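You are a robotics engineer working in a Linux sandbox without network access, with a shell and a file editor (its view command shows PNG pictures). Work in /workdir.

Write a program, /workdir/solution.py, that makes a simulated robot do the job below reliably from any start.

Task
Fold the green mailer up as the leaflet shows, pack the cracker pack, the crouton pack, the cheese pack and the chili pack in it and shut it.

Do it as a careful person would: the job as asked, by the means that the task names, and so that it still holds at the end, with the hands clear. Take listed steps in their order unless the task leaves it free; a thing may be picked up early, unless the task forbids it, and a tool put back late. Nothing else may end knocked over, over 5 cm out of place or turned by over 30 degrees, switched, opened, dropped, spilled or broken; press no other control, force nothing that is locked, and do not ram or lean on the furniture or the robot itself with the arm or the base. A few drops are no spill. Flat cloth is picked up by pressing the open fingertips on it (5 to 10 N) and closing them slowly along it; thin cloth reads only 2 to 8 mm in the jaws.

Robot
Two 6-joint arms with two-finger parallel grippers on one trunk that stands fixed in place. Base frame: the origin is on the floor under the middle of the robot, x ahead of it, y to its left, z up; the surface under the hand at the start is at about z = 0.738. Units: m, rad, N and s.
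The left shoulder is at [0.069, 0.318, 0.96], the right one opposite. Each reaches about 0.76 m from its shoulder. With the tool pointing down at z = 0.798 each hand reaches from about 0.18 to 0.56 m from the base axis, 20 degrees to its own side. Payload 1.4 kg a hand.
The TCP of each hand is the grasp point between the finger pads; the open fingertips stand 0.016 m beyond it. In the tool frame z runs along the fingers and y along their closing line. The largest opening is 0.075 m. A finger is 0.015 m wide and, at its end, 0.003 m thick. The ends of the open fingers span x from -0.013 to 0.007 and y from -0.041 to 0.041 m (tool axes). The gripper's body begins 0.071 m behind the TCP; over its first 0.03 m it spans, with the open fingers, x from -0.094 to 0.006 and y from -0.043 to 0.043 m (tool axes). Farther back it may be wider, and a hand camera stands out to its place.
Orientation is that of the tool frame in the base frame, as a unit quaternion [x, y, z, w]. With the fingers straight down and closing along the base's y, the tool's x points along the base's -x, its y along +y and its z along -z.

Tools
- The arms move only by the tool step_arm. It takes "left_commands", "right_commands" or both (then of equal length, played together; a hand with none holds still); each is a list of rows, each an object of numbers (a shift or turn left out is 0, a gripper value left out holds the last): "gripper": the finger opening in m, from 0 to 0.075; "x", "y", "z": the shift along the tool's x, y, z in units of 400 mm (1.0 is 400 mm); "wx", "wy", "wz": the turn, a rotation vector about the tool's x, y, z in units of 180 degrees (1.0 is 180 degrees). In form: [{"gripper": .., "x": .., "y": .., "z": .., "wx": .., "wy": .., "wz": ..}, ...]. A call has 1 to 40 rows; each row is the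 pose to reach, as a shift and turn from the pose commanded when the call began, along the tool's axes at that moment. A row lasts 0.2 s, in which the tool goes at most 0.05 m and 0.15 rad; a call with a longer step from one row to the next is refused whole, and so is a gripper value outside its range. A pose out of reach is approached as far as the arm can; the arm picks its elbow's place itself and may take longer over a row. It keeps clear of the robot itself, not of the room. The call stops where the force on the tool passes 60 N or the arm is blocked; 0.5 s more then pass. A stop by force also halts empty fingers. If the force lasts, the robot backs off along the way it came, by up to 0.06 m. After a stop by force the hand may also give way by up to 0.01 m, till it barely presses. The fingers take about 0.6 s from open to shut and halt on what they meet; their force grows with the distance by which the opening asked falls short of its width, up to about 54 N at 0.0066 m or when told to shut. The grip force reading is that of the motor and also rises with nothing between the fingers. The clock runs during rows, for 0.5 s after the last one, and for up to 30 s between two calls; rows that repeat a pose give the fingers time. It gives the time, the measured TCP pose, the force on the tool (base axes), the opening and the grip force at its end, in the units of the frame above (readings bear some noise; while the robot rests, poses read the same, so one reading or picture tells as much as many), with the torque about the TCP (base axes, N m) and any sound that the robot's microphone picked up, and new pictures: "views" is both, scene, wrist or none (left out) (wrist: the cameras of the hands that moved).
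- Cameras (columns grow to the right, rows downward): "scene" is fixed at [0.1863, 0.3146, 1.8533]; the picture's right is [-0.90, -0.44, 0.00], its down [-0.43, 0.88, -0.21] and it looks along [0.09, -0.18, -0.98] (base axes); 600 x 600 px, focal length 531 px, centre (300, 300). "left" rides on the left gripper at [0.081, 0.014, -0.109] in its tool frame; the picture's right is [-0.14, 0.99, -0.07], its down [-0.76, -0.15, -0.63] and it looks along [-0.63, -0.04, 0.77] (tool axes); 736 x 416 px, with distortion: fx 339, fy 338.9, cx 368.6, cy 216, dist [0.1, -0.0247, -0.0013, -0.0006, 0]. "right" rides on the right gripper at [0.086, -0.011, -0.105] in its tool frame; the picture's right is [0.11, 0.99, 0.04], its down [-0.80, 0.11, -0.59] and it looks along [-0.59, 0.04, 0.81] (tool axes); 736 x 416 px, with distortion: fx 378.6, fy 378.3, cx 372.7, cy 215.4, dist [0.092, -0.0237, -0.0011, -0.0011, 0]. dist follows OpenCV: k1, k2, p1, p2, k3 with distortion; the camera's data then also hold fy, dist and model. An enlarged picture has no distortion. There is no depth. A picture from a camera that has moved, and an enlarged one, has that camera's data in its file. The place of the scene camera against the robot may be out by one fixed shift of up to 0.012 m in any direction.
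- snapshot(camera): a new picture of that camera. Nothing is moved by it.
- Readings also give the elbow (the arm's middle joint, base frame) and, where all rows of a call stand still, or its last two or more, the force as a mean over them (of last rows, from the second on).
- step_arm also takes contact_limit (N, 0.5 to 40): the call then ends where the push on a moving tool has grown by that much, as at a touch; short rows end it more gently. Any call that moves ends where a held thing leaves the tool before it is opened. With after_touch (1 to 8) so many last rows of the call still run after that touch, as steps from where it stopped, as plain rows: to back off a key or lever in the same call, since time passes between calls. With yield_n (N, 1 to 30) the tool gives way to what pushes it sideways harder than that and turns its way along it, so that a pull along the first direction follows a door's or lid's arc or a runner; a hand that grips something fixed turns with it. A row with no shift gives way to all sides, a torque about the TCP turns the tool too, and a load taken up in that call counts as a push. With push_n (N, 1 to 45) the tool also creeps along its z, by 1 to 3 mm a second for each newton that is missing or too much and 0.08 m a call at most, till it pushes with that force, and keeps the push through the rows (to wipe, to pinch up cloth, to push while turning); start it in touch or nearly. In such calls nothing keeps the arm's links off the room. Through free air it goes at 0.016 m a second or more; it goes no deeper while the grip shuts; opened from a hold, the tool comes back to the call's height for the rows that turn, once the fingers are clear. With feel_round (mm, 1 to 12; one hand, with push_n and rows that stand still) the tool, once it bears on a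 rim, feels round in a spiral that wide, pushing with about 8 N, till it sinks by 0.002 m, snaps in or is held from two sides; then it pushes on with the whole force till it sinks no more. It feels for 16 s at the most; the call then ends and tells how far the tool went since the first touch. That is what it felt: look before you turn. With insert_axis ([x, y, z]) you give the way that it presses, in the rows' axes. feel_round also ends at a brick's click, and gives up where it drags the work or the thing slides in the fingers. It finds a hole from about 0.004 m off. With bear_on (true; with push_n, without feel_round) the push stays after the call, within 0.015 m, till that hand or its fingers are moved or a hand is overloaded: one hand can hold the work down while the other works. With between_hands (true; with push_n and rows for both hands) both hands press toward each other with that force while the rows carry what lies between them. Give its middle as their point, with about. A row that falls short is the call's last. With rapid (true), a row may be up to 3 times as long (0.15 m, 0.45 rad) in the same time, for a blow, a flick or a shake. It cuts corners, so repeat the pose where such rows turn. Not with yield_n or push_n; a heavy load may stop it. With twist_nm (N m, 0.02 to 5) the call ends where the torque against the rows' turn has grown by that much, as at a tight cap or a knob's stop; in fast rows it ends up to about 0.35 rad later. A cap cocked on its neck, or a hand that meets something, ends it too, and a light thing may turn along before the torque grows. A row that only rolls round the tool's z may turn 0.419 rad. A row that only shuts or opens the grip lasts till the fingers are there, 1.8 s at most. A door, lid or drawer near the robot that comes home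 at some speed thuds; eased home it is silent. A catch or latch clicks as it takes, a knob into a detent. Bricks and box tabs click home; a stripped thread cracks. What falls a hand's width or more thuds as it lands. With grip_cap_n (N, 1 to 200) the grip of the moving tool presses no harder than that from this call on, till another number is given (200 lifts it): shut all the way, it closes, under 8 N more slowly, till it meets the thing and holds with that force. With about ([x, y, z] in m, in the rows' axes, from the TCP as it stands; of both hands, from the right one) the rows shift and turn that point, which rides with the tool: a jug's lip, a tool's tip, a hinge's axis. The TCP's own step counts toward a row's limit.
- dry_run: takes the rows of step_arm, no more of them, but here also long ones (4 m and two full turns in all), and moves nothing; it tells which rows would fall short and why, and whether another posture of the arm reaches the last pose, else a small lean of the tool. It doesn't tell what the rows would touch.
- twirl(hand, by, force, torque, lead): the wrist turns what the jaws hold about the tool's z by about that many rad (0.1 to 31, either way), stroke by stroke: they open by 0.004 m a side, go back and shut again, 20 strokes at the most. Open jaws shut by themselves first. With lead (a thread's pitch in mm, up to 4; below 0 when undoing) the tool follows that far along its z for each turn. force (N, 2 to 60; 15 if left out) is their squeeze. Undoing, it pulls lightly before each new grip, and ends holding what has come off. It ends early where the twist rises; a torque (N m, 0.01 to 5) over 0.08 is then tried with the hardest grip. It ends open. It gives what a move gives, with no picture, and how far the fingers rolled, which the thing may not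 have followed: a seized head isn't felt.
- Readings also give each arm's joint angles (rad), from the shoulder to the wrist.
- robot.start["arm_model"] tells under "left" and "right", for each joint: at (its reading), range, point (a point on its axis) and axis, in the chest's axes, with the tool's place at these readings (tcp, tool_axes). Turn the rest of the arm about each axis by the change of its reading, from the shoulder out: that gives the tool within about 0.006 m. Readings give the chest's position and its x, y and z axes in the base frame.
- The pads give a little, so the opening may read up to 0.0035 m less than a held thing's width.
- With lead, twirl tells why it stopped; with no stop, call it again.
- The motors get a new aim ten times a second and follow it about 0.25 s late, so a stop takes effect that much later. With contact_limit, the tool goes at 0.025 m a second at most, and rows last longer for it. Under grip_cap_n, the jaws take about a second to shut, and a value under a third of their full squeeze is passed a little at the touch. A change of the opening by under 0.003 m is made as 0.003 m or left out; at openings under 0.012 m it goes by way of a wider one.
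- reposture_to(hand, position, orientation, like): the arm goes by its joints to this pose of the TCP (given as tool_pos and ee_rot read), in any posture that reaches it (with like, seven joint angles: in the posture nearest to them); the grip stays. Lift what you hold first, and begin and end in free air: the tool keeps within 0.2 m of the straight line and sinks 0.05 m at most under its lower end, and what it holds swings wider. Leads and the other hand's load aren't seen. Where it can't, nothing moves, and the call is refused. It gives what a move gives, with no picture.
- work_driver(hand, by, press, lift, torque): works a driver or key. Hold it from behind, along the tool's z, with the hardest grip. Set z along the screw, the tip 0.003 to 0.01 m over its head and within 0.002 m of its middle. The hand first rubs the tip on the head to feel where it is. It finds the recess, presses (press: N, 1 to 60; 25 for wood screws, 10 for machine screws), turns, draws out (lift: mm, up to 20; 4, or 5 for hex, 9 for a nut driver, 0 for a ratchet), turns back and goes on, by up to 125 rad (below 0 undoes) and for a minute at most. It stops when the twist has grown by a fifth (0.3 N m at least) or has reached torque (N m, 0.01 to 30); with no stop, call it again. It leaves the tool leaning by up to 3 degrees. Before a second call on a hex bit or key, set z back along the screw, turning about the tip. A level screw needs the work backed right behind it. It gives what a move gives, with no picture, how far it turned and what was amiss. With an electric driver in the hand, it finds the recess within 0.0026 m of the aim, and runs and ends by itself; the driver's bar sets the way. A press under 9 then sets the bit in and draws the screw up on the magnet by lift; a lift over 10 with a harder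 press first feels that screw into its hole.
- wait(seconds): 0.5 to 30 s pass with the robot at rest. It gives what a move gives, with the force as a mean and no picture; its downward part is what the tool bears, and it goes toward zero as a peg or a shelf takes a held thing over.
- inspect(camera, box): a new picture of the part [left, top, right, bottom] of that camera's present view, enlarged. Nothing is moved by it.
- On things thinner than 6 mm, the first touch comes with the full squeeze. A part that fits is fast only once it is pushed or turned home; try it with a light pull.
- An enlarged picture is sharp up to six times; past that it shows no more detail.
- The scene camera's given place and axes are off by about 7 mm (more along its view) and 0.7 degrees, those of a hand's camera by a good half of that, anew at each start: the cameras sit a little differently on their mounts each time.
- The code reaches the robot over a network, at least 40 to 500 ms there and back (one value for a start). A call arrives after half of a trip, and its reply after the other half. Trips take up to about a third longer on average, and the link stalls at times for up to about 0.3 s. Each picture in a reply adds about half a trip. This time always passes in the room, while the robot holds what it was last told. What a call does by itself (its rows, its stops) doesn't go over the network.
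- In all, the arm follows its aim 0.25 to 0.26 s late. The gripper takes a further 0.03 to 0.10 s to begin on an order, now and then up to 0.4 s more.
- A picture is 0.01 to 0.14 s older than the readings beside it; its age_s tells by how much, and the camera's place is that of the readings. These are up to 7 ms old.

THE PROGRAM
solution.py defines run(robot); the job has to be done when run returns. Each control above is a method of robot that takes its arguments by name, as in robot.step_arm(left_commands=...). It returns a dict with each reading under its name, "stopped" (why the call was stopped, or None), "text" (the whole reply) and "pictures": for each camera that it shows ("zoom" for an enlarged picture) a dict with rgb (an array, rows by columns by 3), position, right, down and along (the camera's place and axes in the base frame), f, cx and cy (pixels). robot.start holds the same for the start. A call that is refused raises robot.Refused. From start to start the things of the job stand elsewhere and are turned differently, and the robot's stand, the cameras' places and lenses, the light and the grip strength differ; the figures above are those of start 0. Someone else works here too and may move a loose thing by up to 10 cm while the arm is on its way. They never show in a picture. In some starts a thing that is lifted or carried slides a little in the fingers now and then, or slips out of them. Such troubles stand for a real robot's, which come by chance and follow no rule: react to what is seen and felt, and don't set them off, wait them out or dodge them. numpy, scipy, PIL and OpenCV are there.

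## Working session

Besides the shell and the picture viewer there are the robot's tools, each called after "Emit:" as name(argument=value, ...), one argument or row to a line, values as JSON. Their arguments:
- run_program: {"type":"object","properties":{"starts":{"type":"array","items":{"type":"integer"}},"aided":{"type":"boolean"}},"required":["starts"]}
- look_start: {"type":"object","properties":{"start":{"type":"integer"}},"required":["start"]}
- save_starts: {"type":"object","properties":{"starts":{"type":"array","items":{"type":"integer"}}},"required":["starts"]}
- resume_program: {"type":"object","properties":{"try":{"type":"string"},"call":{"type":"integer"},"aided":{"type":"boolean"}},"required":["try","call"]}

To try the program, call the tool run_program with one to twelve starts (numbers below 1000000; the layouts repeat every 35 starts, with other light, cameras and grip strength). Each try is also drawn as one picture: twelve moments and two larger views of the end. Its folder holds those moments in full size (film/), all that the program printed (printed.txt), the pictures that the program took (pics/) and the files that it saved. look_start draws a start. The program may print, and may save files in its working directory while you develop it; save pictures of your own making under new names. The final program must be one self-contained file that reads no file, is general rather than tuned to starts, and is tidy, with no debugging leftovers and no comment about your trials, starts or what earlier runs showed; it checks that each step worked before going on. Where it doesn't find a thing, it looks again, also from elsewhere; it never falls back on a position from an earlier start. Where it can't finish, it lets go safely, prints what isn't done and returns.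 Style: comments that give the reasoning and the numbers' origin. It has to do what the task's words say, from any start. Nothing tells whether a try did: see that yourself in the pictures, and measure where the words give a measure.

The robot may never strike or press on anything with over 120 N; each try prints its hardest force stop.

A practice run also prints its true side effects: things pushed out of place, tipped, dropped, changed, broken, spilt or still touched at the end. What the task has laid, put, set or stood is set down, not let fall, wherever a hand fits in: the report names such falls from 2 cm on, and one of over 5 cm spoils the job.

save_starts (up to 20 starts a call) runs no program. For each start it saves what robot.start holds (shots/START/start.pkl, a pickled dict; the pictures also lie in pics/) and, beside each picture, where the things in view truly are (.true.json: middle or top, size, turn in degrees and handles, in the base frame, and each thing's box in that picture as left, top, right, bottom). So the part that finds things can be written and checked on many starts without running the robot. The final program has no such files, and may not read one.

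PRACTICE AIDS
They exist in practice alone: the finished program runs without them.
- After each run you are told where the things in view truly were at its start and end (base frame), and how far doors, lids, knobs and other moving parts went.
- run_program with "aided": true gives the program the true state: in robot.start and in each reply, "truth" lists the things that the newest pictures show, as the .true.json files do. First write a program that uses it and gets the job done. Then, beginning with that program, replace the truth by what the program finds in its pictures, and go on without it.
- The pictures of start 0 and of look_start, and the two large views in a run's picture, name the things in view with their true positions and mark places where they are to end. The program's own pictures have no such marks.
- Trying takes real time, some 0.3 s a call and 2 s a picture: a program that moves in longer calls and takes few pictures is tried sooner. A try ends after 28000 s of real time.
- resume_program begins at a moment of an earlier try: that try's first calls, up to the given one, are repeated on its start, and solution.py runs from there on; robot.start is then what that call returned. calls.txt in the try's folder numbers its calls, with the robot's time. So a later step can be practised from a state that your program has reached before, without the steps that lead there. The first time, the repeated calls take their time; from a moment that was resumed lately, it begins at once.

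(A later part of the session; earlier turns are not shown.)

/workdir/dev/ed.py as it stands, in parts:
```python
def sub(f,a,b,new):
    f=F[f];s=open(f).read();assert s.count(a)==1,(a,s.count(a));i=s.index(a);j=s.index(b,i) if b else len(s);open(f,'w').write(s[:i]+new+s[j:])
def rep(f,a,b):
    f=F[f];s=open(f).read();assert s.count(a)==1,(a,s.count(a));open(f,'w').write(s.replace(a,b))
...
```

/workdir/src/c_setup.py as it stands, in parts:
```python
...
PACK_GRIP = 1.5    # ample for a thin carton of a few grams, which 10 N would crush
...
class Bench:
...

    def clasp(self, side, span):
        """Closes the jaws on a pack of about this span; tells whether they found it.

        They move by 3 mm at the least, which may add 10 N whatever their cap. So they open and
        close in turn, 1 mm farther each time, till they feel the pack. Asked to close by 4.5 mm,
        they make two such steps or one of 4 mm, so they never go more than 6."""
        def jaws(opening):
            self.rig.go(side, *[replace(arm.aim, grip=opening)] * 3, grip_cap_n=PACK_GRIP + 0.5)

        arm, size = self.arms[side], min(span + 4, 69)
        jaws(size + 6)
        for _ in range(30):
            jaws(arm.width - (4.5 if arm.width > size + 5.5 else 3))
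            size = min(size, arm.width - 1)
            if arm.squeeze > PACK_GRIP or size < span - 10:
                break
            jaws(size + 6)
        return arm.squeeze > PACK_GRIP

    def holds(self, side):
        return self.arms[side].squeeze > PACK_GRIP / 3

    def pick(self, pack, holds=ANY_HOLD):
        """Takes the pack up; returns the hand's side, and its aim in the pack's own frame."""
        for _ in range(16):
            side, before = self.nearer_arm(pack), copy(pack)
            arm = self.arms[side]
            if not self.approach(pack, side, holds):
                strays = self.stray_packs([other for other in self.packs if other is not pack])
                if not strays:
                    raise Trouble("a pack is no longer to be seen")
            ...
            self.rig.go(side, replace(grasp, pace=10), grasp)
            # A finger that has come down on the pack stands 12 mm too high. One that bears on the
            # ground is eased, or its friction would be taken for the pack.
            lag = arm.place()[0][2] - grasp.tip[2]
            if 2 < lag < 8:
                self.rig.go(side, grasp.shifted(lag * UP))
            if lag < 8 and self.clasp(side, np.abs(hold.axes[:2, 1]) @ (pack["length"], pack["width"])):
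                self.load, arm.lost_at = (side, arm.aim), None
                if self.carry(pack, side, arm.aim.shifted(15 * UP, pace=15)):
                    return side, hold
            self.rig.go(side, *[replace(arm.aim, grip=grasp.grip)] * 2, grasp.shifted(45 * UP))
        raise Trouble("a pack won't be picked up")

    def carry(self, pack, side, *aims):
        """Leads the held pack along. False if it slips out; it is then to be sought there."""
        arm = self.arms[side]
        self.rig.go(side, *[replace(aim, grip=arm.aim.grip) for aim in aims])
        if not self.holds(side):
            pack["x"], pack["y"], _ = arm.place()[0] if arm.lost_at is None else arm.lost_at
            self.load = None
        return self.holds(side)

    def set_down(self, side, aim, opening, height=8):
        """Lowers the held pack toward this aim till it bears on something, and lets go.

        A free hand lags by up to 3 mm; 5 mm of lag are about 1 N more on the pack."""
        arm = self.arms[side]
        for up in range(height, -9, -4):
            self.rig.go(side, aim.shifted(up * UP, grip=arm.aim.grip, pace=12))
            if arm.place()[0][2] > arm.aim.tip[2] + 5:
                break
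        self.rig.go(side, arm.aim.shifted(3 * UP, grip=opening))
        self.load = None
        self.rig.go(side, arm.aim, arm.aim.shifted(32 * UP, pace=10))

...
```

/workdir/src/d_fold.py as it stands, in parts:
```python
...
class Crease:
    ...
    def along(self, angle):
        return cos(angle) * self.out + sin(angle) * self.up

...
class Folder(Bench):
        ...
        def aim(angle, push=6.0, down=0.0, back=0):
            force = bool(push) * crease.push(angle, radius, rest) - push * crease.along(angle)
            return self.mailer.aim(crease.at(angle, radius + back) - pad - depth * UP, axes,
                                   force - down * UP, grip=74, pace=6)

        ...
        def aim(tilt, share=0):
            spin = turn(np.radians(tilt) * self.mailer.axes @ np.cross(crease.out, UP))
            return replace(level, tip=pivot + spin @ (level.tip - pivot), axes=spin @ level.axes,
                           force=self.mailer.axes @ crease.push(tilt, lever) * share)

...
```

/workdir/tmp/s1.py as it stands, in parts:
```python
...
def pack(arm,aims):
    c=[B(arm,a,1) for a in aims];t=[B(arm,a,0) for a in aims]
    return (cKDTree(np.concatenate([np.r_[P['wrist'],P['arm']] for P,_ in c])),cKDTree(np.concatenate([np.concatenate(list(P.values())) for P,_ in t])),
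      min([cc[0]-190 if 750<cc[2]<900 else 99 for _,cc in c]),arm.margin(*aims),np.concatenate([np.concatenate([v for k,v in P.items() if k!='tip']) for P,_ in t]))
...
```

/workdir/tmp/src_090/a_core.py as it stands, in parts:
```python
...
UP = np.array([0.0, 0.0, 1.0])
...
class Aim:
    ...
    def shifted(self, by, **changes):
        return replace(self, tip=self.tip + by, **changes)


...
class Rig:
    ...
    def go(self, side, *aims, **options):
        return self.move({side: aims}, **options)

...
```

```bash
cd /workdir && python3 - <<'E'
exec(open('dev/ed.py').read())
sub('c','    def clasp(self','    def pick(self','''    def clasp(self, side, span):
        """Closes the jaws on a pack of about this span; tells whether they found it.

        They move by 3 mm at the least, which may add 10 N whatever their cap. So they open and
        close in turn, 1 mm farther each time, till they feel the pack. Asked to close by 4.5 mm,
        they make two such steps or one of 4 mm, so they never go more than 6."""
        def jaws(opening):
            self.rig.go(side, *[replace(arm.aim, grip=opening)] * 3, grip_cap_n=PACK_GRIP + 0.5)

        arm, size, felt = self.arms[side], min(span + 4, 69), 0
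        while size > span - 10:
            jaws(size + 6)
            jaws(arm.width - (4.5 if arm.width > size + 5.5 else 3))
            if arm.squeeze + felt > PACK_GRIP:      # a soft pack gives way, so two strokes count
                return True
            size, felt = min(size - 0.1, arm.width - 1), min(arm.squeeze, PACK_GRIP / 2)
        return False

    def holds(self, side):
        return self.arms[side].squeeze > PACK_GRIP / 3

''')
rep('c','''                if self.carry(pack, side, arm.aim.shifted(15 * UP, pace=15)):
                    return side, hold
''','''                if self.carry(pack, side, arm.aim.shifted(15 * UP, pace=15)) and self.holds(side):
                    return side, hold
            self.load = None
''')
sub('c','    def carry(self','    def set_down(self','''    def carry(self, pack, side, *aims):
        """Leads the held pack along. False if it slips out; it is then to be sought there.

        So light a grip may read as none, so the robot must have noticed the loss, too."""
        arm = self.arms[side]
        self.rig.go(side, *[replace(aim, grip=arm.aim.grip) for aim in aims])
        if arm.lost_at is not None and not self.holds(side):
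            pack["x"], pack["y"], _ = arm.lost_at
            self.load = None
        return self.load is not None

''')
E
cat src/d_fold.py
```

```text
# ---------------------------------------------------------------- folding

# Postures of the hand that holds: its lean, how far that is toward the lid, and its roll.
LOW, LEANING, HIGH, STEEP, OUTWARD = (50, 0, 0), (40, 0, 0), (29, 0, 0), (20, 0, 90), (37, 0, 90)
BOARD_GRIP = 50


class Crease:
    """The circle about a crease, in the mailer's frame: out along the flat panel, then up."""

    def __init__(self, centre, out, length, up=UP):
        self.centre, self.out, self.up = np.array(centre, float), np.array(out, float), up
        self.length = length

    def along(self, angle):
        return cos(angle) * self.out + sin(angle) * self.up

    def at(self, angle, radius, behind=0.0):
        return self.centre + radius * self.along(angle) - behind * self.along(angle + 90)

    def angle_of(self, point):
        way = point - self.centre
        return (heading((way @ self.out, way @ self.up)) + 90) % 360 - 90

    def push(self, angle, radius, rest=0.0):
        """The force that folds it this far from where it rests. A new crease is a spring for 13
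        degrees, a folded one for more; past that it yields at 1.2 N mm per mm of its length."""
        share = np.clip((angle - rest) / (13 + 0.8 * rest), 0, 1)
        return 1.2 * self.length / radius * share * self.along(angle + 90)


def front_crease(x):
    return Crease((x, -64, 1.5), (0, -1, 0), 200)


class Folder(Bench):
    """Folds the tray. Card springs back by nearly half, so what has to stand by itself is
    folded well past its place; and the light blank is held down for every fold."""

    def look(self, sides=(LEFT, RIGHT), target=None, also=(), earlier=(), **ranges):
        """Measures where the mailer stands and the named creases, each within its range."""
        self.withdraw(target, sides)
        return self.measure([*earlier, *map(self.rig.view, sides)], also, **ranges)

    def measure(self, views, also=(), **ranges):
        ranges = {name.replace("_", " "): span for name, span in ranges.items()}
        angles = [dict(zip(ranges, values)) for values in product(
            *(np.arange(low, high + 1, 3.0 * len(ranges)) for low, high in ranges.values()))]

        def fit(mailer):
            mailer = mailer.scanned(views, angles, 4).fitted(views, STANCE + tuple(ranges) + also, (8, 4))
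            return mailer.scanned(views, angles, 2).fitted(views, STANCE + tuple(ranges) + also, (4, 2))

        fits = [fit(self.mailer)]
        # A true fit leaves a doubt of 0.1 at most. With more, the mailer may have been moved.
        if fits[0].doubt(views) > 0.13:
            stances = [{name: self.mailer[name] + d for name, d in zip(STANCE, by)}
                       for by in product(range(-120, 121, 30), range(-120, 121, 30), range(-40, 41, 20))]
            fits.append(fit(self.mailer.scanned(views, stances, 12).fitted(views, STANCE, (12, 8))))
        self.mailer = min(fits, key=lambda mailer: mailer.mismatch(views))
        return views

    def square(self, x):
        """The stance square before the robot at this distance, or as near as the table allows."""
        ahead, aside, _ = self.table.ahead
        return dict(x=max(x, 68 + (self.table.edge + 100 * abs(aside)) / ahead), y=0, yaw=-90)

    def hold_down(self, side, point, posture, press=20, tilt=0):
        """Presses the board down at this point, the hand leaning out of the other's way."""
        lean, toward, roll = side * np.array(posture)
        axes = rx(tilt) @ rz(toward) @ ry(lean) @ downward(roll - toward - 90)
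        for _ in range(4):
            aim = self.mailer.aim((*point, BOARD), axes, pace=10)
            self.come_down(side, *[replace(aim, force=-f * UP) for f in (0, 3, press)], height=110)
            self.look([-side])
            if np.linalg.norm(self.mailer.at(*point, BOARD) - aim.tip) < 20:
                return
            self.let_go(side)
            self.look()
        raise Trouble("the mailer won't stay under the hand that holds it")

    def pinch(self, side):
        """Shuts the fingers where they are; tells whether there is board between them."""
        arm = self.arms[side]
        self.rig.go(side, *[replace(arm.aim, grip=0)] * 2, grip_cap_n=BOARD_GRIP)
        return 0.8 < arm.width < 8

    def let_go(self, side):
        arm = self.arms[side]
        if 0.8 < arm.width < 20:
            eased = Aim(*arm.place())
            self.rig.go(side, eased, replace(eased, grip=25))
        if arm.aim.tip[2] < self.mailer["z"] + 150:
            self.lift_off(side, 110 * UP)
        self.withdraw(sides=[side])

    def braced(self, side, *aims, **options):
        """Leads a hand through its aims while the other, which holds the mailer, pushes back:
        the mailer slides under less than a third of the force that presses it down."""
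        hold = self.arms[-side].aim
        backing = [replace(hold, force=hold.force * UP - aim.force * (0.7, 0.7, 0)) for aim in aims]
        return self.rig.move({side: aims, -side: backing}, **options)

    def grip(self, side, aim_at, lead=0, **ranges):
        """Grips a raised panel at aim_at(), coming the last lead mm along the fingers. After a
        miss, it measures the mailer anew."""
        for _ in range(3):
            ready = replace(aim_at(), grip=36 + lead / 4, pace=10)
            before = ready.shifted(-lead * ready.axes[:, 2])
            self.come_down(side, before, ready, height=65 - lead / 2)
            if self.pinch(side):
                return
            self.rig.go(side, ready, before)
            self.let_go(side)
            self.look([side], **ranges)
        raise Trouble("the mailer won't be gripped")

    def prise(self, side, crease, radius, rest, axes):
        """Lifts a panel that lies (nearly) flat, so that it keeps a gap to get under.

        No finger fits under it. The jaws open, and the outer finger's pad, which grips twice as
        well as its back, pushes on the edge toward the crease and takes it up by friction."""
        def aim(angle, push=6.0, down=0.0, back=0):
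            force = bool(push) * crease.push(angle, radius, rest) - push * crease.along(angle)
            return self.mailer.aim(crease.at(angle, radius + back) - pad - depth * UP, axes,
                                   force - down * UP, grip=74, pace=6)

        axes = turn(np.radians(5) * np.cross(UP, crease.out)) @ axes   # the other finger clears
        pad = 37 * axes[:, 1] * np.sign(axes[:, 1] @ crease.out)
        depth = crease.at(rest, radius)[2]
        self.come_down(side, *[aim(rest, 0, 2.5, 7)] * 3, height=45)
        self.braced(side, *[aim(rest, down=down) for down in (2.5, 1, 1)],
                    *map(aim, np.arange(rest + 4, 50, 4)), aim(50), aim(50, 0))
        self.lift_off(side, self.mailer.axes @ (35 * crease.out + 30 * UP))

    def tip_up(self, side, crease, angle):
        """Starts a crease that is too stiff to be prised. The other hand holds the panel down,
        and this one, which grips the mailer, tips all the rest up about the crease."""
        def aim(tilt, share=0):
            spin = turn(np.radians(tilt) * self.mailer.axes @ np.cross(crease.out, UP))
            return replace(level, tip=pivot + spin @ (level.tip - pivot), axes=spin @ level.axes,
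                           force=self.mailer.axes @ crease.push(tilt, lever) * share)

        level, pivot = self.arms[side].aim, self.mailer.at(*crease.centre)
        lever = (self.mailer.local(level.tip) - crease.centre) @ crease.out
        while angle > 35 and self.arms[side].margin(aim(angle, 1)) < 0:
            angle -= 2
        rest = 0.6 * (angle - 12)
        self.rig.go(side, *[aim(tilt, 1) for tilt in np.linspace(0, angle, 8)], *[aim(angle, 1)] * 4,
                    aim((angle + rest) / 2, 0.5), aim(rest + 3))
        self.lift_off(-side, self.mailer.axes @ (70 * -side, 0, 70))
        self.rig.go(side, *map(aim, np.linspace(rest, 0, 4)))
        for hand in (-side, side):
            self.let_go(hand)

    def fold_over(self, side, crease, radius, axes, opening, rest, goal):
        """Pushes a panel that stands off the table over to the goal: with the side of the shut
        fingers or, if they have an opening, with the outer one's pad."""
        def aim(a, point, force, pace):
            grip = opening * np.interp(a, (45, 95), (1, 0.4))
            tipped = rx(np.interp(a, (25, 55), (-tilt, 0)))
            return self.mailer.aim(point - (grip / 2 or -3) * tipped @ crease.out, tipped @ axes, force,
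                                   grip=grip, pace=pace)

        def under(a, back=0):
            """The fingertip hangs past the edge, and pushes against it while it could slip."""
            against = np.interp(a, (35, 65), (2 + crease.length / radius, 0)) * (rest < 45)
            force = crease.push(a, radius, rest) - against * crease.along(a)
            return aim(a, crease.at(a, radius) + (1 + back) * crease.out + depth * axes[:, 2],
                       force * (not back), 10)

        def over(a, gain=1.0):
            return aim(a, crease.at(a, lever, 1.5), gain * crease.push(a, lever, rest), 8)

        # Where the edge lies under 60 mm from the robot's chest, the hand tilts away from that.
        tilt = np.clip((CHEST + 60 - self.mailer.at(*crease.at(rest, radius))[0]) / 1.5, 0, 9)
        lever = radius - 16
        depth = min(crease.at(rest, radius)[2] - opening * sin(tilt), 16)
        before = under(rest, 9 + 0.2 * rest - tilt / 2)
        if not self.come_down(side, before, before, *map(under, np.arange(rest, 85, 10)),
                              *[over(a, 0.8) for a in np.linspace(95, goal, 6)], height=45):
            return
        # The arm is a soft spring, so the force is trimmed till the fingertip is where it belongs.
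        gain = 0.8
        for _ in range(3):
            reached = crease.angle_of(self.mailer.local(self.arms[side].place()[0]))
            lag = np.radians(crease.angle_of(self.mailer.local(over(goal).tip)) - reached) * lever
            gain = np.clip(gain + 0.3 * lag / np.linalg.norm(crease.push(goal, lever)), 0, 3)
            self.rig.go(side, *[over(goal, gain)] * 5)
        self.rig.go(side, *[over(a, gain * share) for a, share in ((goal - 20, 0.6), (100, 0.2))],
                    under(70, 12), under(70, 20).shifted(35 * UP, pace=30))

    def stand_up(self, name, side, hold, fold, wanted, goals, also=(), target=None):
        """Holds the blank by hold() and folds a panel by fold(rest, goal), till it stands at the
        wanted angle by itself. If the farthest goal leaves it short, later steps draw it upright."""
        goal, held = goals[0], None
        for _ in range(10):
            if not held:
                hold()
                held = copy(self.mailer)
            rest = self.mailer[name]
            if rest > 58:
                goal = min(goal + 1.6 * (wanted + 3 - rest), goals[1])
            self.look([side], target, also, fold(rest, goal) or (), **{name: (0, 110)})
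            if self.mailer[name] >= (wanted if goal < goals[1] else 58):
                self.let_go(-side)
                return
            if self.mailer.off(held) > 25:      # it has slid under the hand
                self.let_go(-side)
                self.look(also=also)
                held = None
        raise Trouble(f"the {name} won't stay folded")

    def back_ear(self, side):
        def fold(rest, goal):
            # From 11 degrees on, its edge stands high enough for a fingertip to pass under.
            if rest > 11:
                self.fold_over(side, crease, 59.5, ry(15 * side) @ axes, 0, rest, goal)
            else:
                self.prise(side, crease, 59.5, max(rest, 0), axes)
            # Only a camera inside the crease's line sees the upright ear against the table.
            inside = self.mailer.at(80 * side, 190 - self.mailer["x"], 0)[1]
            self.rig.go(side, *[self.outlook(side, target, inside)] * 2)
            return [self.rig.view(side)]

        crease = Crease((100 * side, 86, 1.5), (side, 0, 0), 59)
        # On a far table the hands reach only if they lean toward the robot.
        tilt = np.interp(self.mailer["x"], (380, 500), (0, 31))
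        axes, target = rx(tilt) @ downward(-90), self.mailer.at(*crease.at(100, 60))
        # The second time, the holding hand has to keep clear of the ear that stands already.
        point, posture = ((0, 86), LEANING) if side == LEFT else ((-55, 86), STEEP)
        hold = partial(self.hold_down, -side, point, posture, tilt=tilt)
        self.stand_up(SIDE_NAME[side] + " back ear", side, hold, fold, 80, (155, 168), target=target)
        self.draw_blank()

    def ear_aim(self, side, angle, lean, press=0, corner=False, **more):
        """The grip on a back ear with the back wall at this angle, leaning toward the robot.

        Its middle is 56 mm from the crease and 52 degrees ahead of the wall. At the upright
        wall, only a grip on the ear's upper corner leaves the front ear room to come down."""
        radius, ahead = (66, 35) if corner else (56, 52)
        crease = Crease((100 * side, 64, 1.5), (0, 1, 0), 200)
        axes = rx(lean) @ downward(-90)
        tip = crease.at(angle + ahead, radius) + axes @ (4, 0, 12)
        return self.mailer.aim(tip, axes, -press * UP, pace=7, **more)

    def ear_lean(self, angle):
        """The least lean at which both hands reach, and keep their sloping side off the lid."""
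        for lean in np.arange(np.clip(angle - 52, -15, 29), 30, 3):
            if all(arm.margin(self.ear_aim(side, angle, lean, corner=angle > 25).shifted(up * UP)) > 0.1
                   for side, arm in self.arms.items() for up in (0, 110)):
                break
        return lean

    def wall_handle(self):
        angle = self.mailer["front wall"]
        return self.mailer.aim(front_crease(-35).at(angle, 41), rx(90 - angle) @ ry(-32) @ downward(180),
                               pace=8)

    def draw_to(self, stance, tolerance, handle, also=()):
        """Draws the mailer to a stance by the grip handle(), if it is more than that far off."""
        for _ in range(3):
            if self.mailer.off(self.mailer.but(stance)) < tolerance:
                return
            self.come_down(LEFT, replace(handle(), grip=36), height=55)
            if self.pinch(LEFT):
                lifted = replace(handle(), force=2 * UP)
                self.mailer = self.mailer.but(stance)
                self.rig.go(LEFT, lifted, replace(handle(), force=2 * UP), handle())
            self.let_go(LEFT)
            self.look(also=also)

    def draw_blank(self):
        """A standing ear is a handle for the way that pushes have left, or that the blank has slid."""
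        stance = {name: self.goal[name] for name in STANCE}
        if self.mailer.off(self.goal) > 30:
            route = [self.mailer, self.mailer.but(stance)]
            if self.clear_way(route, route):
                self.look()
            lean = min(self.ear_lean(0) + 12, 29)       # which reaches 70 mm farther
            self.draw_to(stance, 30, partial(self.ear_aim, LEFT, 0, lean))

    def square_up(self, tolerance, x=WORK_X, also=("lid",)):
        self.draw_to(self.square(x), tolerance, self.wall_handle, also)

    def grip_wall(self, side, out, lean, press):
        """Holds the front wall upright: pushed outward even lightly, it would lose some fold."""
        def aim(angle=None, down=0):
            angle = angle or self.mailer["front wall"]
            axes = rx(90 - angle) @ ry(lean * side) @ downward(90 * side - 90)
            return self.mailer.aim(front_crease(out * side).at(angle, 37), axes, -down * UP, pace=10)

        self.grip(side, aim, 25, front_wall=(30, 110))
        self.rig.go(side, aim(88), aim(88, press))

    def start_crease(self, name, side, crease, hold, take, angle):
        """Tips the mailer up by the hand on this side till the panel stays raised. It keeps 0.6
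        of what it is folded past 12 degrees; half of it will do, less 3 for the soft arm."""
        for more in (0, 4, 7):
            self.hold_down(-side, *hold)
            take()
            self.tip_up(side, crease, angle + more)
            self.look(**{name: (0, 50)})
            if self.mailer[name] > (angle - 12) / 2 - 4:
                return
        raise Trouble(f"the {name} won't come off the table")

    def front_wall(self):
        def hold():
            self.draw_blank()
            self.hold_down(RIGHT, (8, 5), HIGH, 24)

        self.start_crease("front wall", LEFT, Crease((0, -64, 1.5), (0, 1, 0), 200), ((25, -80), OUTWARD),
                          partial(self.grip, LEFT, lambda: self.ear_aim(LEFT, 0, self.ear_lean(0))), 54)
        # With the jaws open, the hand stays 40 mm farther from the robot's chest.
        fold = partial(self.fold_over, LEFT, front_crease(-40), 62.4, ry(-25) @ downward(180), 74)
        # Past 137 degrees its ears would meet the flat side walls.
        self.stand_up("front wall", LEFT, hold, fold, 75, (135, 137))

    def front_ear(self, side):
        """Sweeps the ear round against the standing wall, which the other hand grips."""
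        def hold():
            self.grip_wall(-side, 25, 32, 10)
            self.mailer["front wall"] = 88
            self.look([side], also=("front wall",))

        def sweep(rest, goal):
            def aim(angle, share=1.0):
                return self.mailer.aim(crease.at(angle, 42, 5), axes,
                                       share * crease.push(angle, 42, rest), pace=9)

            stands, wall = self.mailer["front wall"], front_crease(100 * side)
            crease = Crease(wall.at(stands, 20), (side, 0, 0), 59, wall.along(stands + 90))
            # Leaning outward by 43 degrees sets the fingers' sloping edge upright.
            axes = rx(90 - stands) @ ry(43 * side) @ downward(90 * side - 90)
            self.come_down(side, *map(aim, np.linspace(rest - 24, goal, 15)), height=75)
            self.rig.go(side, *[aim(goal)] * 10)
            self.rig.go(side, *[aim(a, (a - 80) / 100) for a in np.linspace(goal, 60, 6)],
                        aim(50).shifted(75 * UP, force=0 * UP, pace=30))

        self.stand_up(SIDE_NAME[side] + " front ear", side, hold, sweep, 80, (152, 180), ("front wall",))
        self.look(also=("front wall",))

    def lift_side(self, side):
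        self.square_up(35, min(self.mailer["x"], WORK_X), ("front wall",))   # never toward the leaflet
        self.start_crease(SIDE_NAME[side] + " outer wall", -side,
                          Crease((103.2 * side, 0, 1.5), (-side, 0, 0), 130), ((130 * side, 20), LOW, 18),
                          partial(self.grip_wall, -side, 50, 40, 0), 45)

    def back_wall(self):
        """Both hands turn the back wall up by its ears, and the right one stays to hold it: with
        its ears in, this wall can't be folded past upright. False if an ear escaped them."""
        def both(*rows, **options):
            self.rig.move({side: [aim(side, *row) for row in rows] for side in self.arms}, **options)

        angle = start = min(self.mailer["back wall"], 80)
        while angle < 83:
            # A stroke turns the hands to a lean of 38 degrees, midway between front ears and lid.
            lean, aim = self.ear_lean(angle), partial(self.ear_aim, corner=angle > 25)
            for side, arm in self.arms.items():
                ready = aim(side, angle, lean, grip=30)
                if angle == start:
                    self.come_down(side, ready, height=45)
                else:
                    loose = replace(arm.aim, force=0 * UP)
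                    self.rig.go(side, loose, replace(loose, grip=30), ready, ready)
                if not self.pinch(side):
                    return False
                self.rig.go(side, aim(side, angle, lean, 4))
            # Once the lid is off the table, they lift the mailer to its place. Pressed, it would jam.
            if angle > 30 and self.mailer.off(self.mailer.but(self.square(WORK_X))) > 5:
                both(*[(angle, lean, -3)] * 2)
                self.mailer.update(self.square(WORK_X))
                both(*[(angle, lean, -3)] * 4)
            turns = np.linspace(0, min(38 - lean, 88 - angle), 6)
            both(*[(angle + a, lean + a, 4) for a in turns])
            angle, lean = angle + turns[-1], lean + turns[-1]
        # In a light grip the ears can turn, so they come down on the floor and don't tip it.
        for press, cap in ((7, 12), (5, BOARD_GRIP)):
            both(*[(91, lean + 93 - angle, press)] * 4, grip_cap_n=cap)
        pinned = self.pin_ears()
        self.let_go(LEFT)
        self.look([LEFT], back_wall=(40, 95), front_wall=(70, 95))
        return pinned

    def ease_back(self, side, crease, gauge, start):
        """Turns a hand about the crease till the angle gauge(tip, axes) is 4 degrees less than at
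        the joint readings start. Friction swallows small moves, so it goes by the readings."""
        arm, pivot = self.arms[side], self.mailer.at(*crease.centre)
        for _ in range(12):
            lack = wrap(gauge(*arm.place(start)) - 4 - gauge(*arm.place()))
            if abs(lack) < 0.8:
                break
            spin = turn(np.radians(np.clip(lack, -2, 2)) * self.mailer.axes @ np.cross(crease.out, UP))
            self.rig.go(side, *[replace(arm.aim, tip=pivot + spin @ (arm.aim.tip - pivot),
                                        axes=arm.aim.axes if arm.aim.grip else spin @ arm.aim.axes)] * 2)

    def pin_ears(self):
        """The right hand holds both walls: its rail bears the front ear down, and its fingertips
        grip the back one. A side wall closes only between walls at 85 to 90 degrees, so each is
        turned till its ears stand on the floor, at 92, and eased back from there."""
        def aim(angle, press):
            # The rail's edge lies on the ear 22 mm from the wall: 64 mm from the wall's crease
            # and 20 degrees ahead of it.
            axes = rx(54) @ downward(-90)
            return self.mailer.aim(front.at(angle + 20, 64) - axes @ RAIL, axes,
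                                   -press * front.along(min(angle, 90) + 10), grip=30, pace=5, at=RAIL)

        def by_rail(tip, axes):
            return front.angle_of(self.mailer.local(tip + axes @ RAIL))

        def by_grip(_, axes):
            return back.angle_of(back.centre + axes[:, 2] @ self.mailer.axes)

        front, back = front_crease(99), Crease((-100, 64, 1.5), (0, 1, 0), 200)
        arm, stands, upright = self.arms[RIGHT], self.mailer["front wall"], self.arms[LEFT].read
        loose = replace(arm.aim, force=0 * UP)
        self.rig.go(RIGHT, loose, replace(loose, grip=30), aim(stands, 0).shifted(8 * UP),
                    aim(stands, 7), aim(stands, 7), aim(97, 7), aim(97, 7))
        self.ease_back(RIGHT, front, by_rail, arm.read)
        self.ease_back(LEFT, back, by_grip, upright)
        return self.pinch(RIGHT)

    def roll_side(self, side):
        """Raises the outer wall, rolls the inner one over the ears and squeezes its tabs home.

        The shut hand comes under the flap tilted, and opens as it lifts, so that its upper finger
        folds the inner wall over. Then it turns upright about the lower finger, which backs the
        outer wall, and slides down."""
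        def aim(out, up, tilt, grip, inward, down, **more):
            axes = ry(tilt * side) @ rx(47) @ downward(-90)      # leaning clear of the lid
            tip = np.array([side * (103.2 + out), 25, up]) + side * grip / 2 * axes[:, 1]
            return self.mailer.aim(tip, axes, (-side * inward, 0, -down), grip=grip, pace=7, **more)

        def bear(opening, press):
            return aim(opening / 2 - 3.4 if opening < 10 else 2, 12, 0, opening, 0, press, at=RAIL)

        path = [aim(*row) for row in (
            (160, 12, 50, 0, 0, 0), (112, 12, 50, 0, 0.5, 0), (90, 55, 50, 0, 1, -0.8),
            (65, 62, 50, 36, 1.5, -0.5), (45, 50, 50, 60, 2, 0), (2, 48, 50, 60, 2.5, 1.5),
            (2, 48, 35, 50, 2.5, 2.5), (2, 46, 20, 45, 2, 3.5), (2, 35, 10, 42, 1.5, 3.5),
            (2, 20, 0, 42, 1.5, 2))]
        arm, clicks = self.arms[side], self.rig.clicks
        self.come_down(side, path[0], height=80)
        self.braced(side, *path, *[bear(42, 22)] * 3, bear(36, 15))
        for press in (25, 30, 35):
            # The tabs scrape the floor and have to lift the inner wall by 2 mm, which the pads'
            # friction hinders. Each squeeze gains some; the double wall reads 9 mm at last.
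            for _ in range(10):
                self.braced(side, *[bear(min(arm.width + 8, 30), 8)] * 3, *[bear(0, 8)] * 3,
                            *[bear(0, 3)] * 3, grip_cap_n=200)
                if arm.width < 10.5:
                    break
            self.braced(side, *[bear(0, press)] * 4, *[bear(20, press)] * 3, grip_cap_n=4)
            if self.rig.clicks > clicks:
                self.rig.go(side, bear(0, 10), bear(0, 10), grip_cap_n=BOARD_GRIP)
                self.mailer.update({f"{SIDE_NAME[side]} {part}": 90 for part in (
                    "outer wall", "wall top", "inner wall", "front ear", "back ear")})
                return True
        self.braced(side, *path[::-1])
        self.lift_off(side, 90 * UP)
        return False

    def loose_walls(self, *sides):
        return tuple(f"{SIDE_NAME[side]} {part}" for side in sides
                     for part in ("outer wall", "wall top", "inner wall"))

    def left_wall(self):
        """Sets the back wall up and locks it with the left wall, on which the left hand stays."""
        for least in (82, 82, 81, 79):      # the cameras tell the walls' angles within 3 degrees
            self.look(also=self.loose_walls(LEFT, RIGHT) + ("front wall",), back_wall=(0, 75))
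            if (self.back_wall() and min(self.mailer["front wall"], self.mailer["back wall"]) > least
                    and self.roll_side(LEFT)):
                self.mailer.update({"front wall": 88, "back wall": 88})
                self.let_go(RIGHT)
                return
            for side in self.arms:
                self.let_go(side)
        raise Trouble("the left wall's tabs won't click home")

    def right_wall(self):
        for _ in range(3):
            self.look([RIGHT], also=self.loose_walls(RIGHT)[1:] + ("lid",), right_outer_wall=(0, 60))
            if self.roll_side(RIGHT):
                for side in self.arms:
                    self.let_go(side)
                self.look(also=("lid",))
                return
        raise Trouble("the right wall's tabs won't click home")

    def fold_tray(self):
        self.back_ear(LEFT)
        self.back_ear(RIGHT)
        self.front_wall()
        self.front_ear(LEFT)
        self.front_ear(RIGHT)
        self.lift_side(LEFT)
        self.lift_side(RIGHT)
        self.left_wall()
        self.right_wall()
```

```bash
cd /workdir && cat tmp/t24.py; python3 tmp/t24.py 090; cat dev/full.py; cat dev/sec.sh
```

```text
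import glob,re,sys
for f in sorted(sum((glob.glob('runs/%s_*/log.txt'%r) for r in sys.argv[1:]),[])):
    L=open(f).read().split('\n')
    def first(k,n=0):
        x=[l for l in L if re.search(k,l)];return x[n] if len(x)>n else ''
    def g(l,k):
        m=re.search(r' %s=(-?\d+)'%k,l);return m[1] if m else '?'
    def d(l):
        m=re.search(r' d\(([-\d ]+)\)',l);return [int(v) for v in m[1].split()] if m else [0,0,0]
    def t(l,k='tip'):
        m=re.search(k+r'(\[[^\]]*\])',l);return m[1] if m else '?'
    b=first('bend_flap:11');s7=first('shoehorn:7');s10=first('shoehorn:10');s17=first('shoehorn:17');ti=first('tuck_in:1[0-4] ')
    if not s7: continue
    print(f[5:-8],'bend tf',g(b,'tf'),'| l',g(s7,'l'),'tf',g(s7,'tf'),'raise',sum('raise_lid' in l for l in L[:L.index(s7)])//2,'| slide',[a-c for a,c in zip(d(s17),d(s7))],t(s10,'off'),'|',t(s17),g(s17,'l'),g(s17,'tf'),'|',t(ti,'off'),g(ti,'l'),g(ti,'tf'),'n',sum('shoehorn:7' in l for l in L))
090_start71 bend tf 16 | l 65 tf 15 raise 0 | slide [1, 16, -8] [-15 -6 -5] | [35 -43 54] 58 108 | [2 38 14] 56 110 n 7
090_start72 bend tf 16 | l 64 tf 22 raise 1 | slide [0, 0, 0] [0 0 5] | [41 -53 52] 58 110 | [1 11 6] 68 114 n 1
090_start74 bend tf 16 | l 65 tf 19 raise 1 | slide [0, 1, 0] [-2 -7 -2] | [38 -51 51] 60 110 | [-1 14 8] 66 114 n 1
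090_start75 bend tf 16 | l 69 tf 16 raise 0 | slide [0, 7, -3] [-7 -12 -6] | [39 -47 54] 58 109 | [0 29 7] 61 113 n 1
090_start76 bend tf 16 | l 67 tf 16 raise 0 | slide [2, 13, -6] [-11 -6 -4] | [36 -44 53] 58 108 | [1 10 -3] 73 115 n 1
090_start77 bend tf 17 | l 65 tf 20 raise 1 | slide [0, 1, 0] [1 -4 1] | [41 -52 52] 55 110 | [1 3 5] 71 113 n 1
090_start84 bend tf 17 | l 68 tf 16 raise 0 | slide [0, 5, -2] [-2 0 3] | [38 -48 53] 60 111 | [-1 10 4] 71 113 n 1
090_start87 bend tf 15 | l 70 tf 15 raise 0 | slide [2, 21, -10] [-13 -8 -10] | [37 -37 56] 52 99 | [-7 10 34] 62 95 n 2
090_start88 bend tf 16 | l 67 tf 16 raise 0 | slide [1, 18, -9] [-13 -4 -6] | [36 -40 53] 57 106 | [-4 26 23] 57 106 n 2
def main(job):
    if not DRY: trace(job,globals().get('ZOOMS',()))
    S=[('survey',job.survey),('laid',job.lay_out),('beL',partial(job.back_ear,LEFT)),('beR',partial(job.back_ear,RIGHT)),('fw',job.front_wall)]
    S+=[(n+'LR'[s>0],partial(f,s)) for n,f in(('fe',job.front_ear),('ls',job.lift_side)) for s in(LEFT,RIGHT)]
    S+=[('lw',job.left_wall),('tray',job.right_wall),('packed',job.pack_up),('shut',job.shut)]
    first=[n for n,_ in S].index(CK)+1 if CK else 0
    for n,f in S[first:]:
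        t=time.time();f();check(job,n);log('REAL',n,round(time.time()-t))
        if n=='survey': tablemap(job,job.workplace())
        if n=='packed': packs(job)
        if n in(globals().get('LAST'),globals().get('LASTS',{}).get(CK)): break
SEQ={'lid':[46,66,90,90],'tuck flap':[30,90,90]}
#!/bin/bash
# sec.sh run_start from to : part of a log
sed -n "/CK $2 /,/CK $3 /p" runs/${1/_/_start}/log.txt | sed 's/out of reach, approached as far as the arm can//; s/the commanded pose is now the measured one//' | (if [ -n "$T" ]; then sed -E 's/ (bw|fw|[lr](be|fe|iw|ow|wt))=[-0-9?\/]*//g'; else cat; fi) | (if [ -n "$K" ]; then sed -E "s/ ($K)=[-0-9?\/]*//g"; else cat; fi) | grep -vE "${V:-^REAL}" | cut -c1-${W:-150}
```

```bash
cd /workdir && T=1 K='[lr]lw' bash dev/sec.sh 090_88 packed shut | sed -n '18,75p'; ls runs/090_start88/film; ls runs/090_start88 | tail -12
```

```text
 #726 side_views:6 l tip[-200 -82 150] off[0 -2 0] w75 F[-0.1 0. 0.5] d(10 8 -2) l=47 tf=-8
LOOK 0.6s #729 t=1291 est(466.8 -4.8 -90.1) d(1.2 -5.2 -0.9 -1.9) tilt0 l=47/50 tf=-8/0 
 #733 grip:6 l tip[-44 -53 167] off[1 -3 -2] w48 F[1.4 3.3 -2.5] d(5 1 -2) l=47 tf=-8
 #734 pinch:3 l tip[-44 -51 169] off[1 -1 0] w4 F[0.1 0.7 0.1] d(5 1 -2) l=47 tf=-8
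 #735 leave_wing:2 r tip[90 -25 89] off[2 1 -1] w20 F[-0.3 -0.8 -0.3] d(4 2 -2) l=45
 #736 leave_wing:3 r tip[197 -46 160] off[-1 0 1] w20 F[-0.1 3.5 -2.3] d(4 2 -2) l=45 tf=1
 #737 lower_lid:10 l tip[-46 -80 122] off[-1 0 1] w2 F[0.1 0.3 -3.7] d(3 3 -2) l=67 tf=-5
LOOK 0.2s #739 t=1315 est(471.4 6.4 -90.0) d(-1.4 -14.4 -0.9 -2.0) tilt0 l=67/71 tf=-5/0 
 #743 lower_lid:12 r tip[60 -27 101] off[0 -1 0] w0 F[-1. 0.1 -4.6] d(13 -1 -2) l=69 tf=-7
 #744 lower_lid:14 l tip[-134 -132 176] off[1 -1 -2] w50 F[1.1 3.8 -2.3] d(14 -2 -2) l=69
 #745 bend_flap:7 r tip[62 -34 65] off[2 0 -2] w0 F[-1.3 0.3 -21.6] d(14 -2 -2) l=88
LOOK 0.3s #747 t=1336 est(465.9 -1.0 -91.6) d(3.1 -7.0 -0.9 -0.4) tilt0 l=88/92 
 #751 bend_flap:10 l tip[35 -103 80] off[0 -1 0] w0 F[0.1 0.2 -0.3] d(7 3 -0) l=88
 #752 bend_flap:11 l tip[35 -109 62] off[0 -4 -6] w0 F[-1.8 -0.6 2.6] d(7 3 -0) l=88 tf=16
 #753 bend_flap:12 l tip[-44 -144 145] off[1 -1 -5] w0 F[-2.7 -1.6 4.2] d(7 3 -0) l=88 tf=16
 #755 bend_flap:14 r tip[60 -14 120] off[0 1 -2] w0 F[-0.6 0.2 -0.8] d(14 -4 -0) l=67 tf=16
 #758 side_views:6 l tip[-201 -80 148] off[-1 0 -2] w74 F[-0.4 -0.8 2.3] d(14 -4 -0)
LOOK 1.8s #760 t=1369 est(458.9 -6.8 -91.3) d(3.1 -8.2 -0.9 -0.7) tilt0 l=?/72 tf=?/12 
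 #761 tuck_in:2 r tip[143 -1 119] off[-1 -1 0] w0 F[0.6 -0.1 0.8] d(8 3 -1) l=67 tf=16
 #765 tuck_in:3 r tip[103 -1 62] off[4 -1 -4] w0 F[-0.5 0.1 -24.8] d(8 3 -1) l=67 tf=16
 #769 shoehorn:7 l tip[39 -133 94] off[1 1 -1] w0 F[0.3 0.1 -0.5] d(8 3 -1) l=67 tf=16
 #770 shoehorn:10 l tip[25 -82 76] off[-13 -4 -6] w0 F[3. 5.4 -1.9] d(8 18 -8) l=66 tf=53
 #771 shoehorn:12 l tip[29 -44 76] off[-9 6 -2] w0 F[2. 3. -0.3] d(9 21 -10) l=52 tf=94
 #772 shoehorn:17 l tip[36 -40 53] off[-2 15 5] w0 F[0.1 -2.1 -0.4] d(9 21 -10) l=57 tf=106
 #779 tuck_in:12 r tip[56 -3 120] off[-4 26 23] w0 F[-1.9 -2.8 -12. ] d(12 19 -11) l=57 tf=106
 #780 tuck_in:18 l tip[36 -42 53] off[-2 0 0] w0 F[1.2 0.8 -1. ] d(12 19 -11) l=58 tf=106
 #781 tuck_in:21 l tip[-32 -79 137] off[0 -2 -6] w0 F[-0.6 -0.2 1.2] d(1 17 -32) l=54 tf=50
 #784 side_views:6 l tip[-201 -80 149] off[-1 0 -1] w75 F[-0.2 -0.4 1.1] d(4 9 -34) tf=50
LOOK 2.0s #786 t=1425 est(466.1 -5.1 -124.0) d(1.9 -5.9 -0.9 -1.0) tilt0 l=?/57 tf=50/47 
 #787 tuck_in:2 r tip[144 1 118] off[0 1 -2] w0 F[-0.3 -0. 0.3] d(4 5 -1) l=55 tf=50
 #790 tuck_in:3 r tip[104 -3 57] off[5 -3 -9] w0 F[1.8 0.2 -22.4] d(4 5 -1) l=55 tf=50
 #794 shoehorn:7 l tip[37 -119 102] off[-1 0 1] w0 F[0.2 0. -0.3] d(4 5 -1) l=55 tf=50
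 #795 shoehorn:10 l tip[36 -57 92] off[-2 21 10] w0 F[0.2 1.8 -0.3] d(4 5 -2) l=43 tf=101
 #796 shoehorn:12 l tip[36 -42 86] off[-2 8 8] w0 F[0.9 3.6 -1.4] d(4 5 -2) l=42 tf=116
 #797 shoehorn:17 l tip[36 -51 50] off[-2 4 2] w0 F[0.4 0. -1.6] d(3 8 -3) l=61 tf=111
 #804 tuck_in:12 r tip[60 -21 103] off[0 7 6] w0 F[-2.5 -1.8 -9.2] d(4 9 -4) l=69 tf=114
 #805 tuck_in:21 l tip[-32 -96 130] off[0 -6 -8] w0 F[-0.4 -0.7 1.3] d(20 0 -5) l=82 tf=96
 #806 tuck_in:24 r tip[67 -35 63] off[7 -1 -3] w0 F[-0.8 -0.1 -8.1] d(10 1 -5) l=91 tf=88
   > LIMIT 809 left 0 [ -9.3  58.3  33.7  97.5  22.6 122.7] side_views
 #809 side_views:6 l tip[-222 -35 149] off[-22 45 -1] w75 F[3.5 -9.4 7.7] d(10 1 -5)
LOOK 1.7s #811 t=1484 est(460.1 -5.3 -129.1) d(0.9 -8.7 -0.9 0.1) tilt0 l=?/95 tf=?/88 
 #815 shut:14 r tip[8 -35 60] off[8 -1 -7] w0 F[-1.9 -0.2 -16.2] d(1 6 0) l=91 tf=88
   > LIMIT 818 left 0 [ -9.9  68.9  13.2 108.9  21.5 127.4] side_views
 #818 side_views:6 l tip[-243 -15 125] off[-43 65 -25] w75 F[8.6 -18.3 17.6] d(-0 6 0)
LOOK 1.6s #820 t=1508 est(466.5 -1.5 -130.3) d(-1.5 -7.5 -0.9 1.3) tilt0 l=?/95 tf=?/82 
CK shut #822 t=1516 est(466.5 -1.5 -130.3) d(-1.5 -7.5 -0.9 1.3) tilt0 l=91/95 tf=88/82 
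00_0s.png
01_53s.png
02_96s.png
03_161s.png
04_262s.png
05_360s.png
06_554s.png
07_726s.png
08_896s.png
09_1105s.png
10_1291s.png
11_1516s.png
ov_694_look.jpg
ov_707_look.jpg
ov_729_look.jpg
ov_739_look.jpg
ov_747_look.jpg
ov_760_look.jpg
ov_786_look.jpg
ov_811_look.jpg
ov_820_look.jpg
pics
printed.txt
solution.py
```

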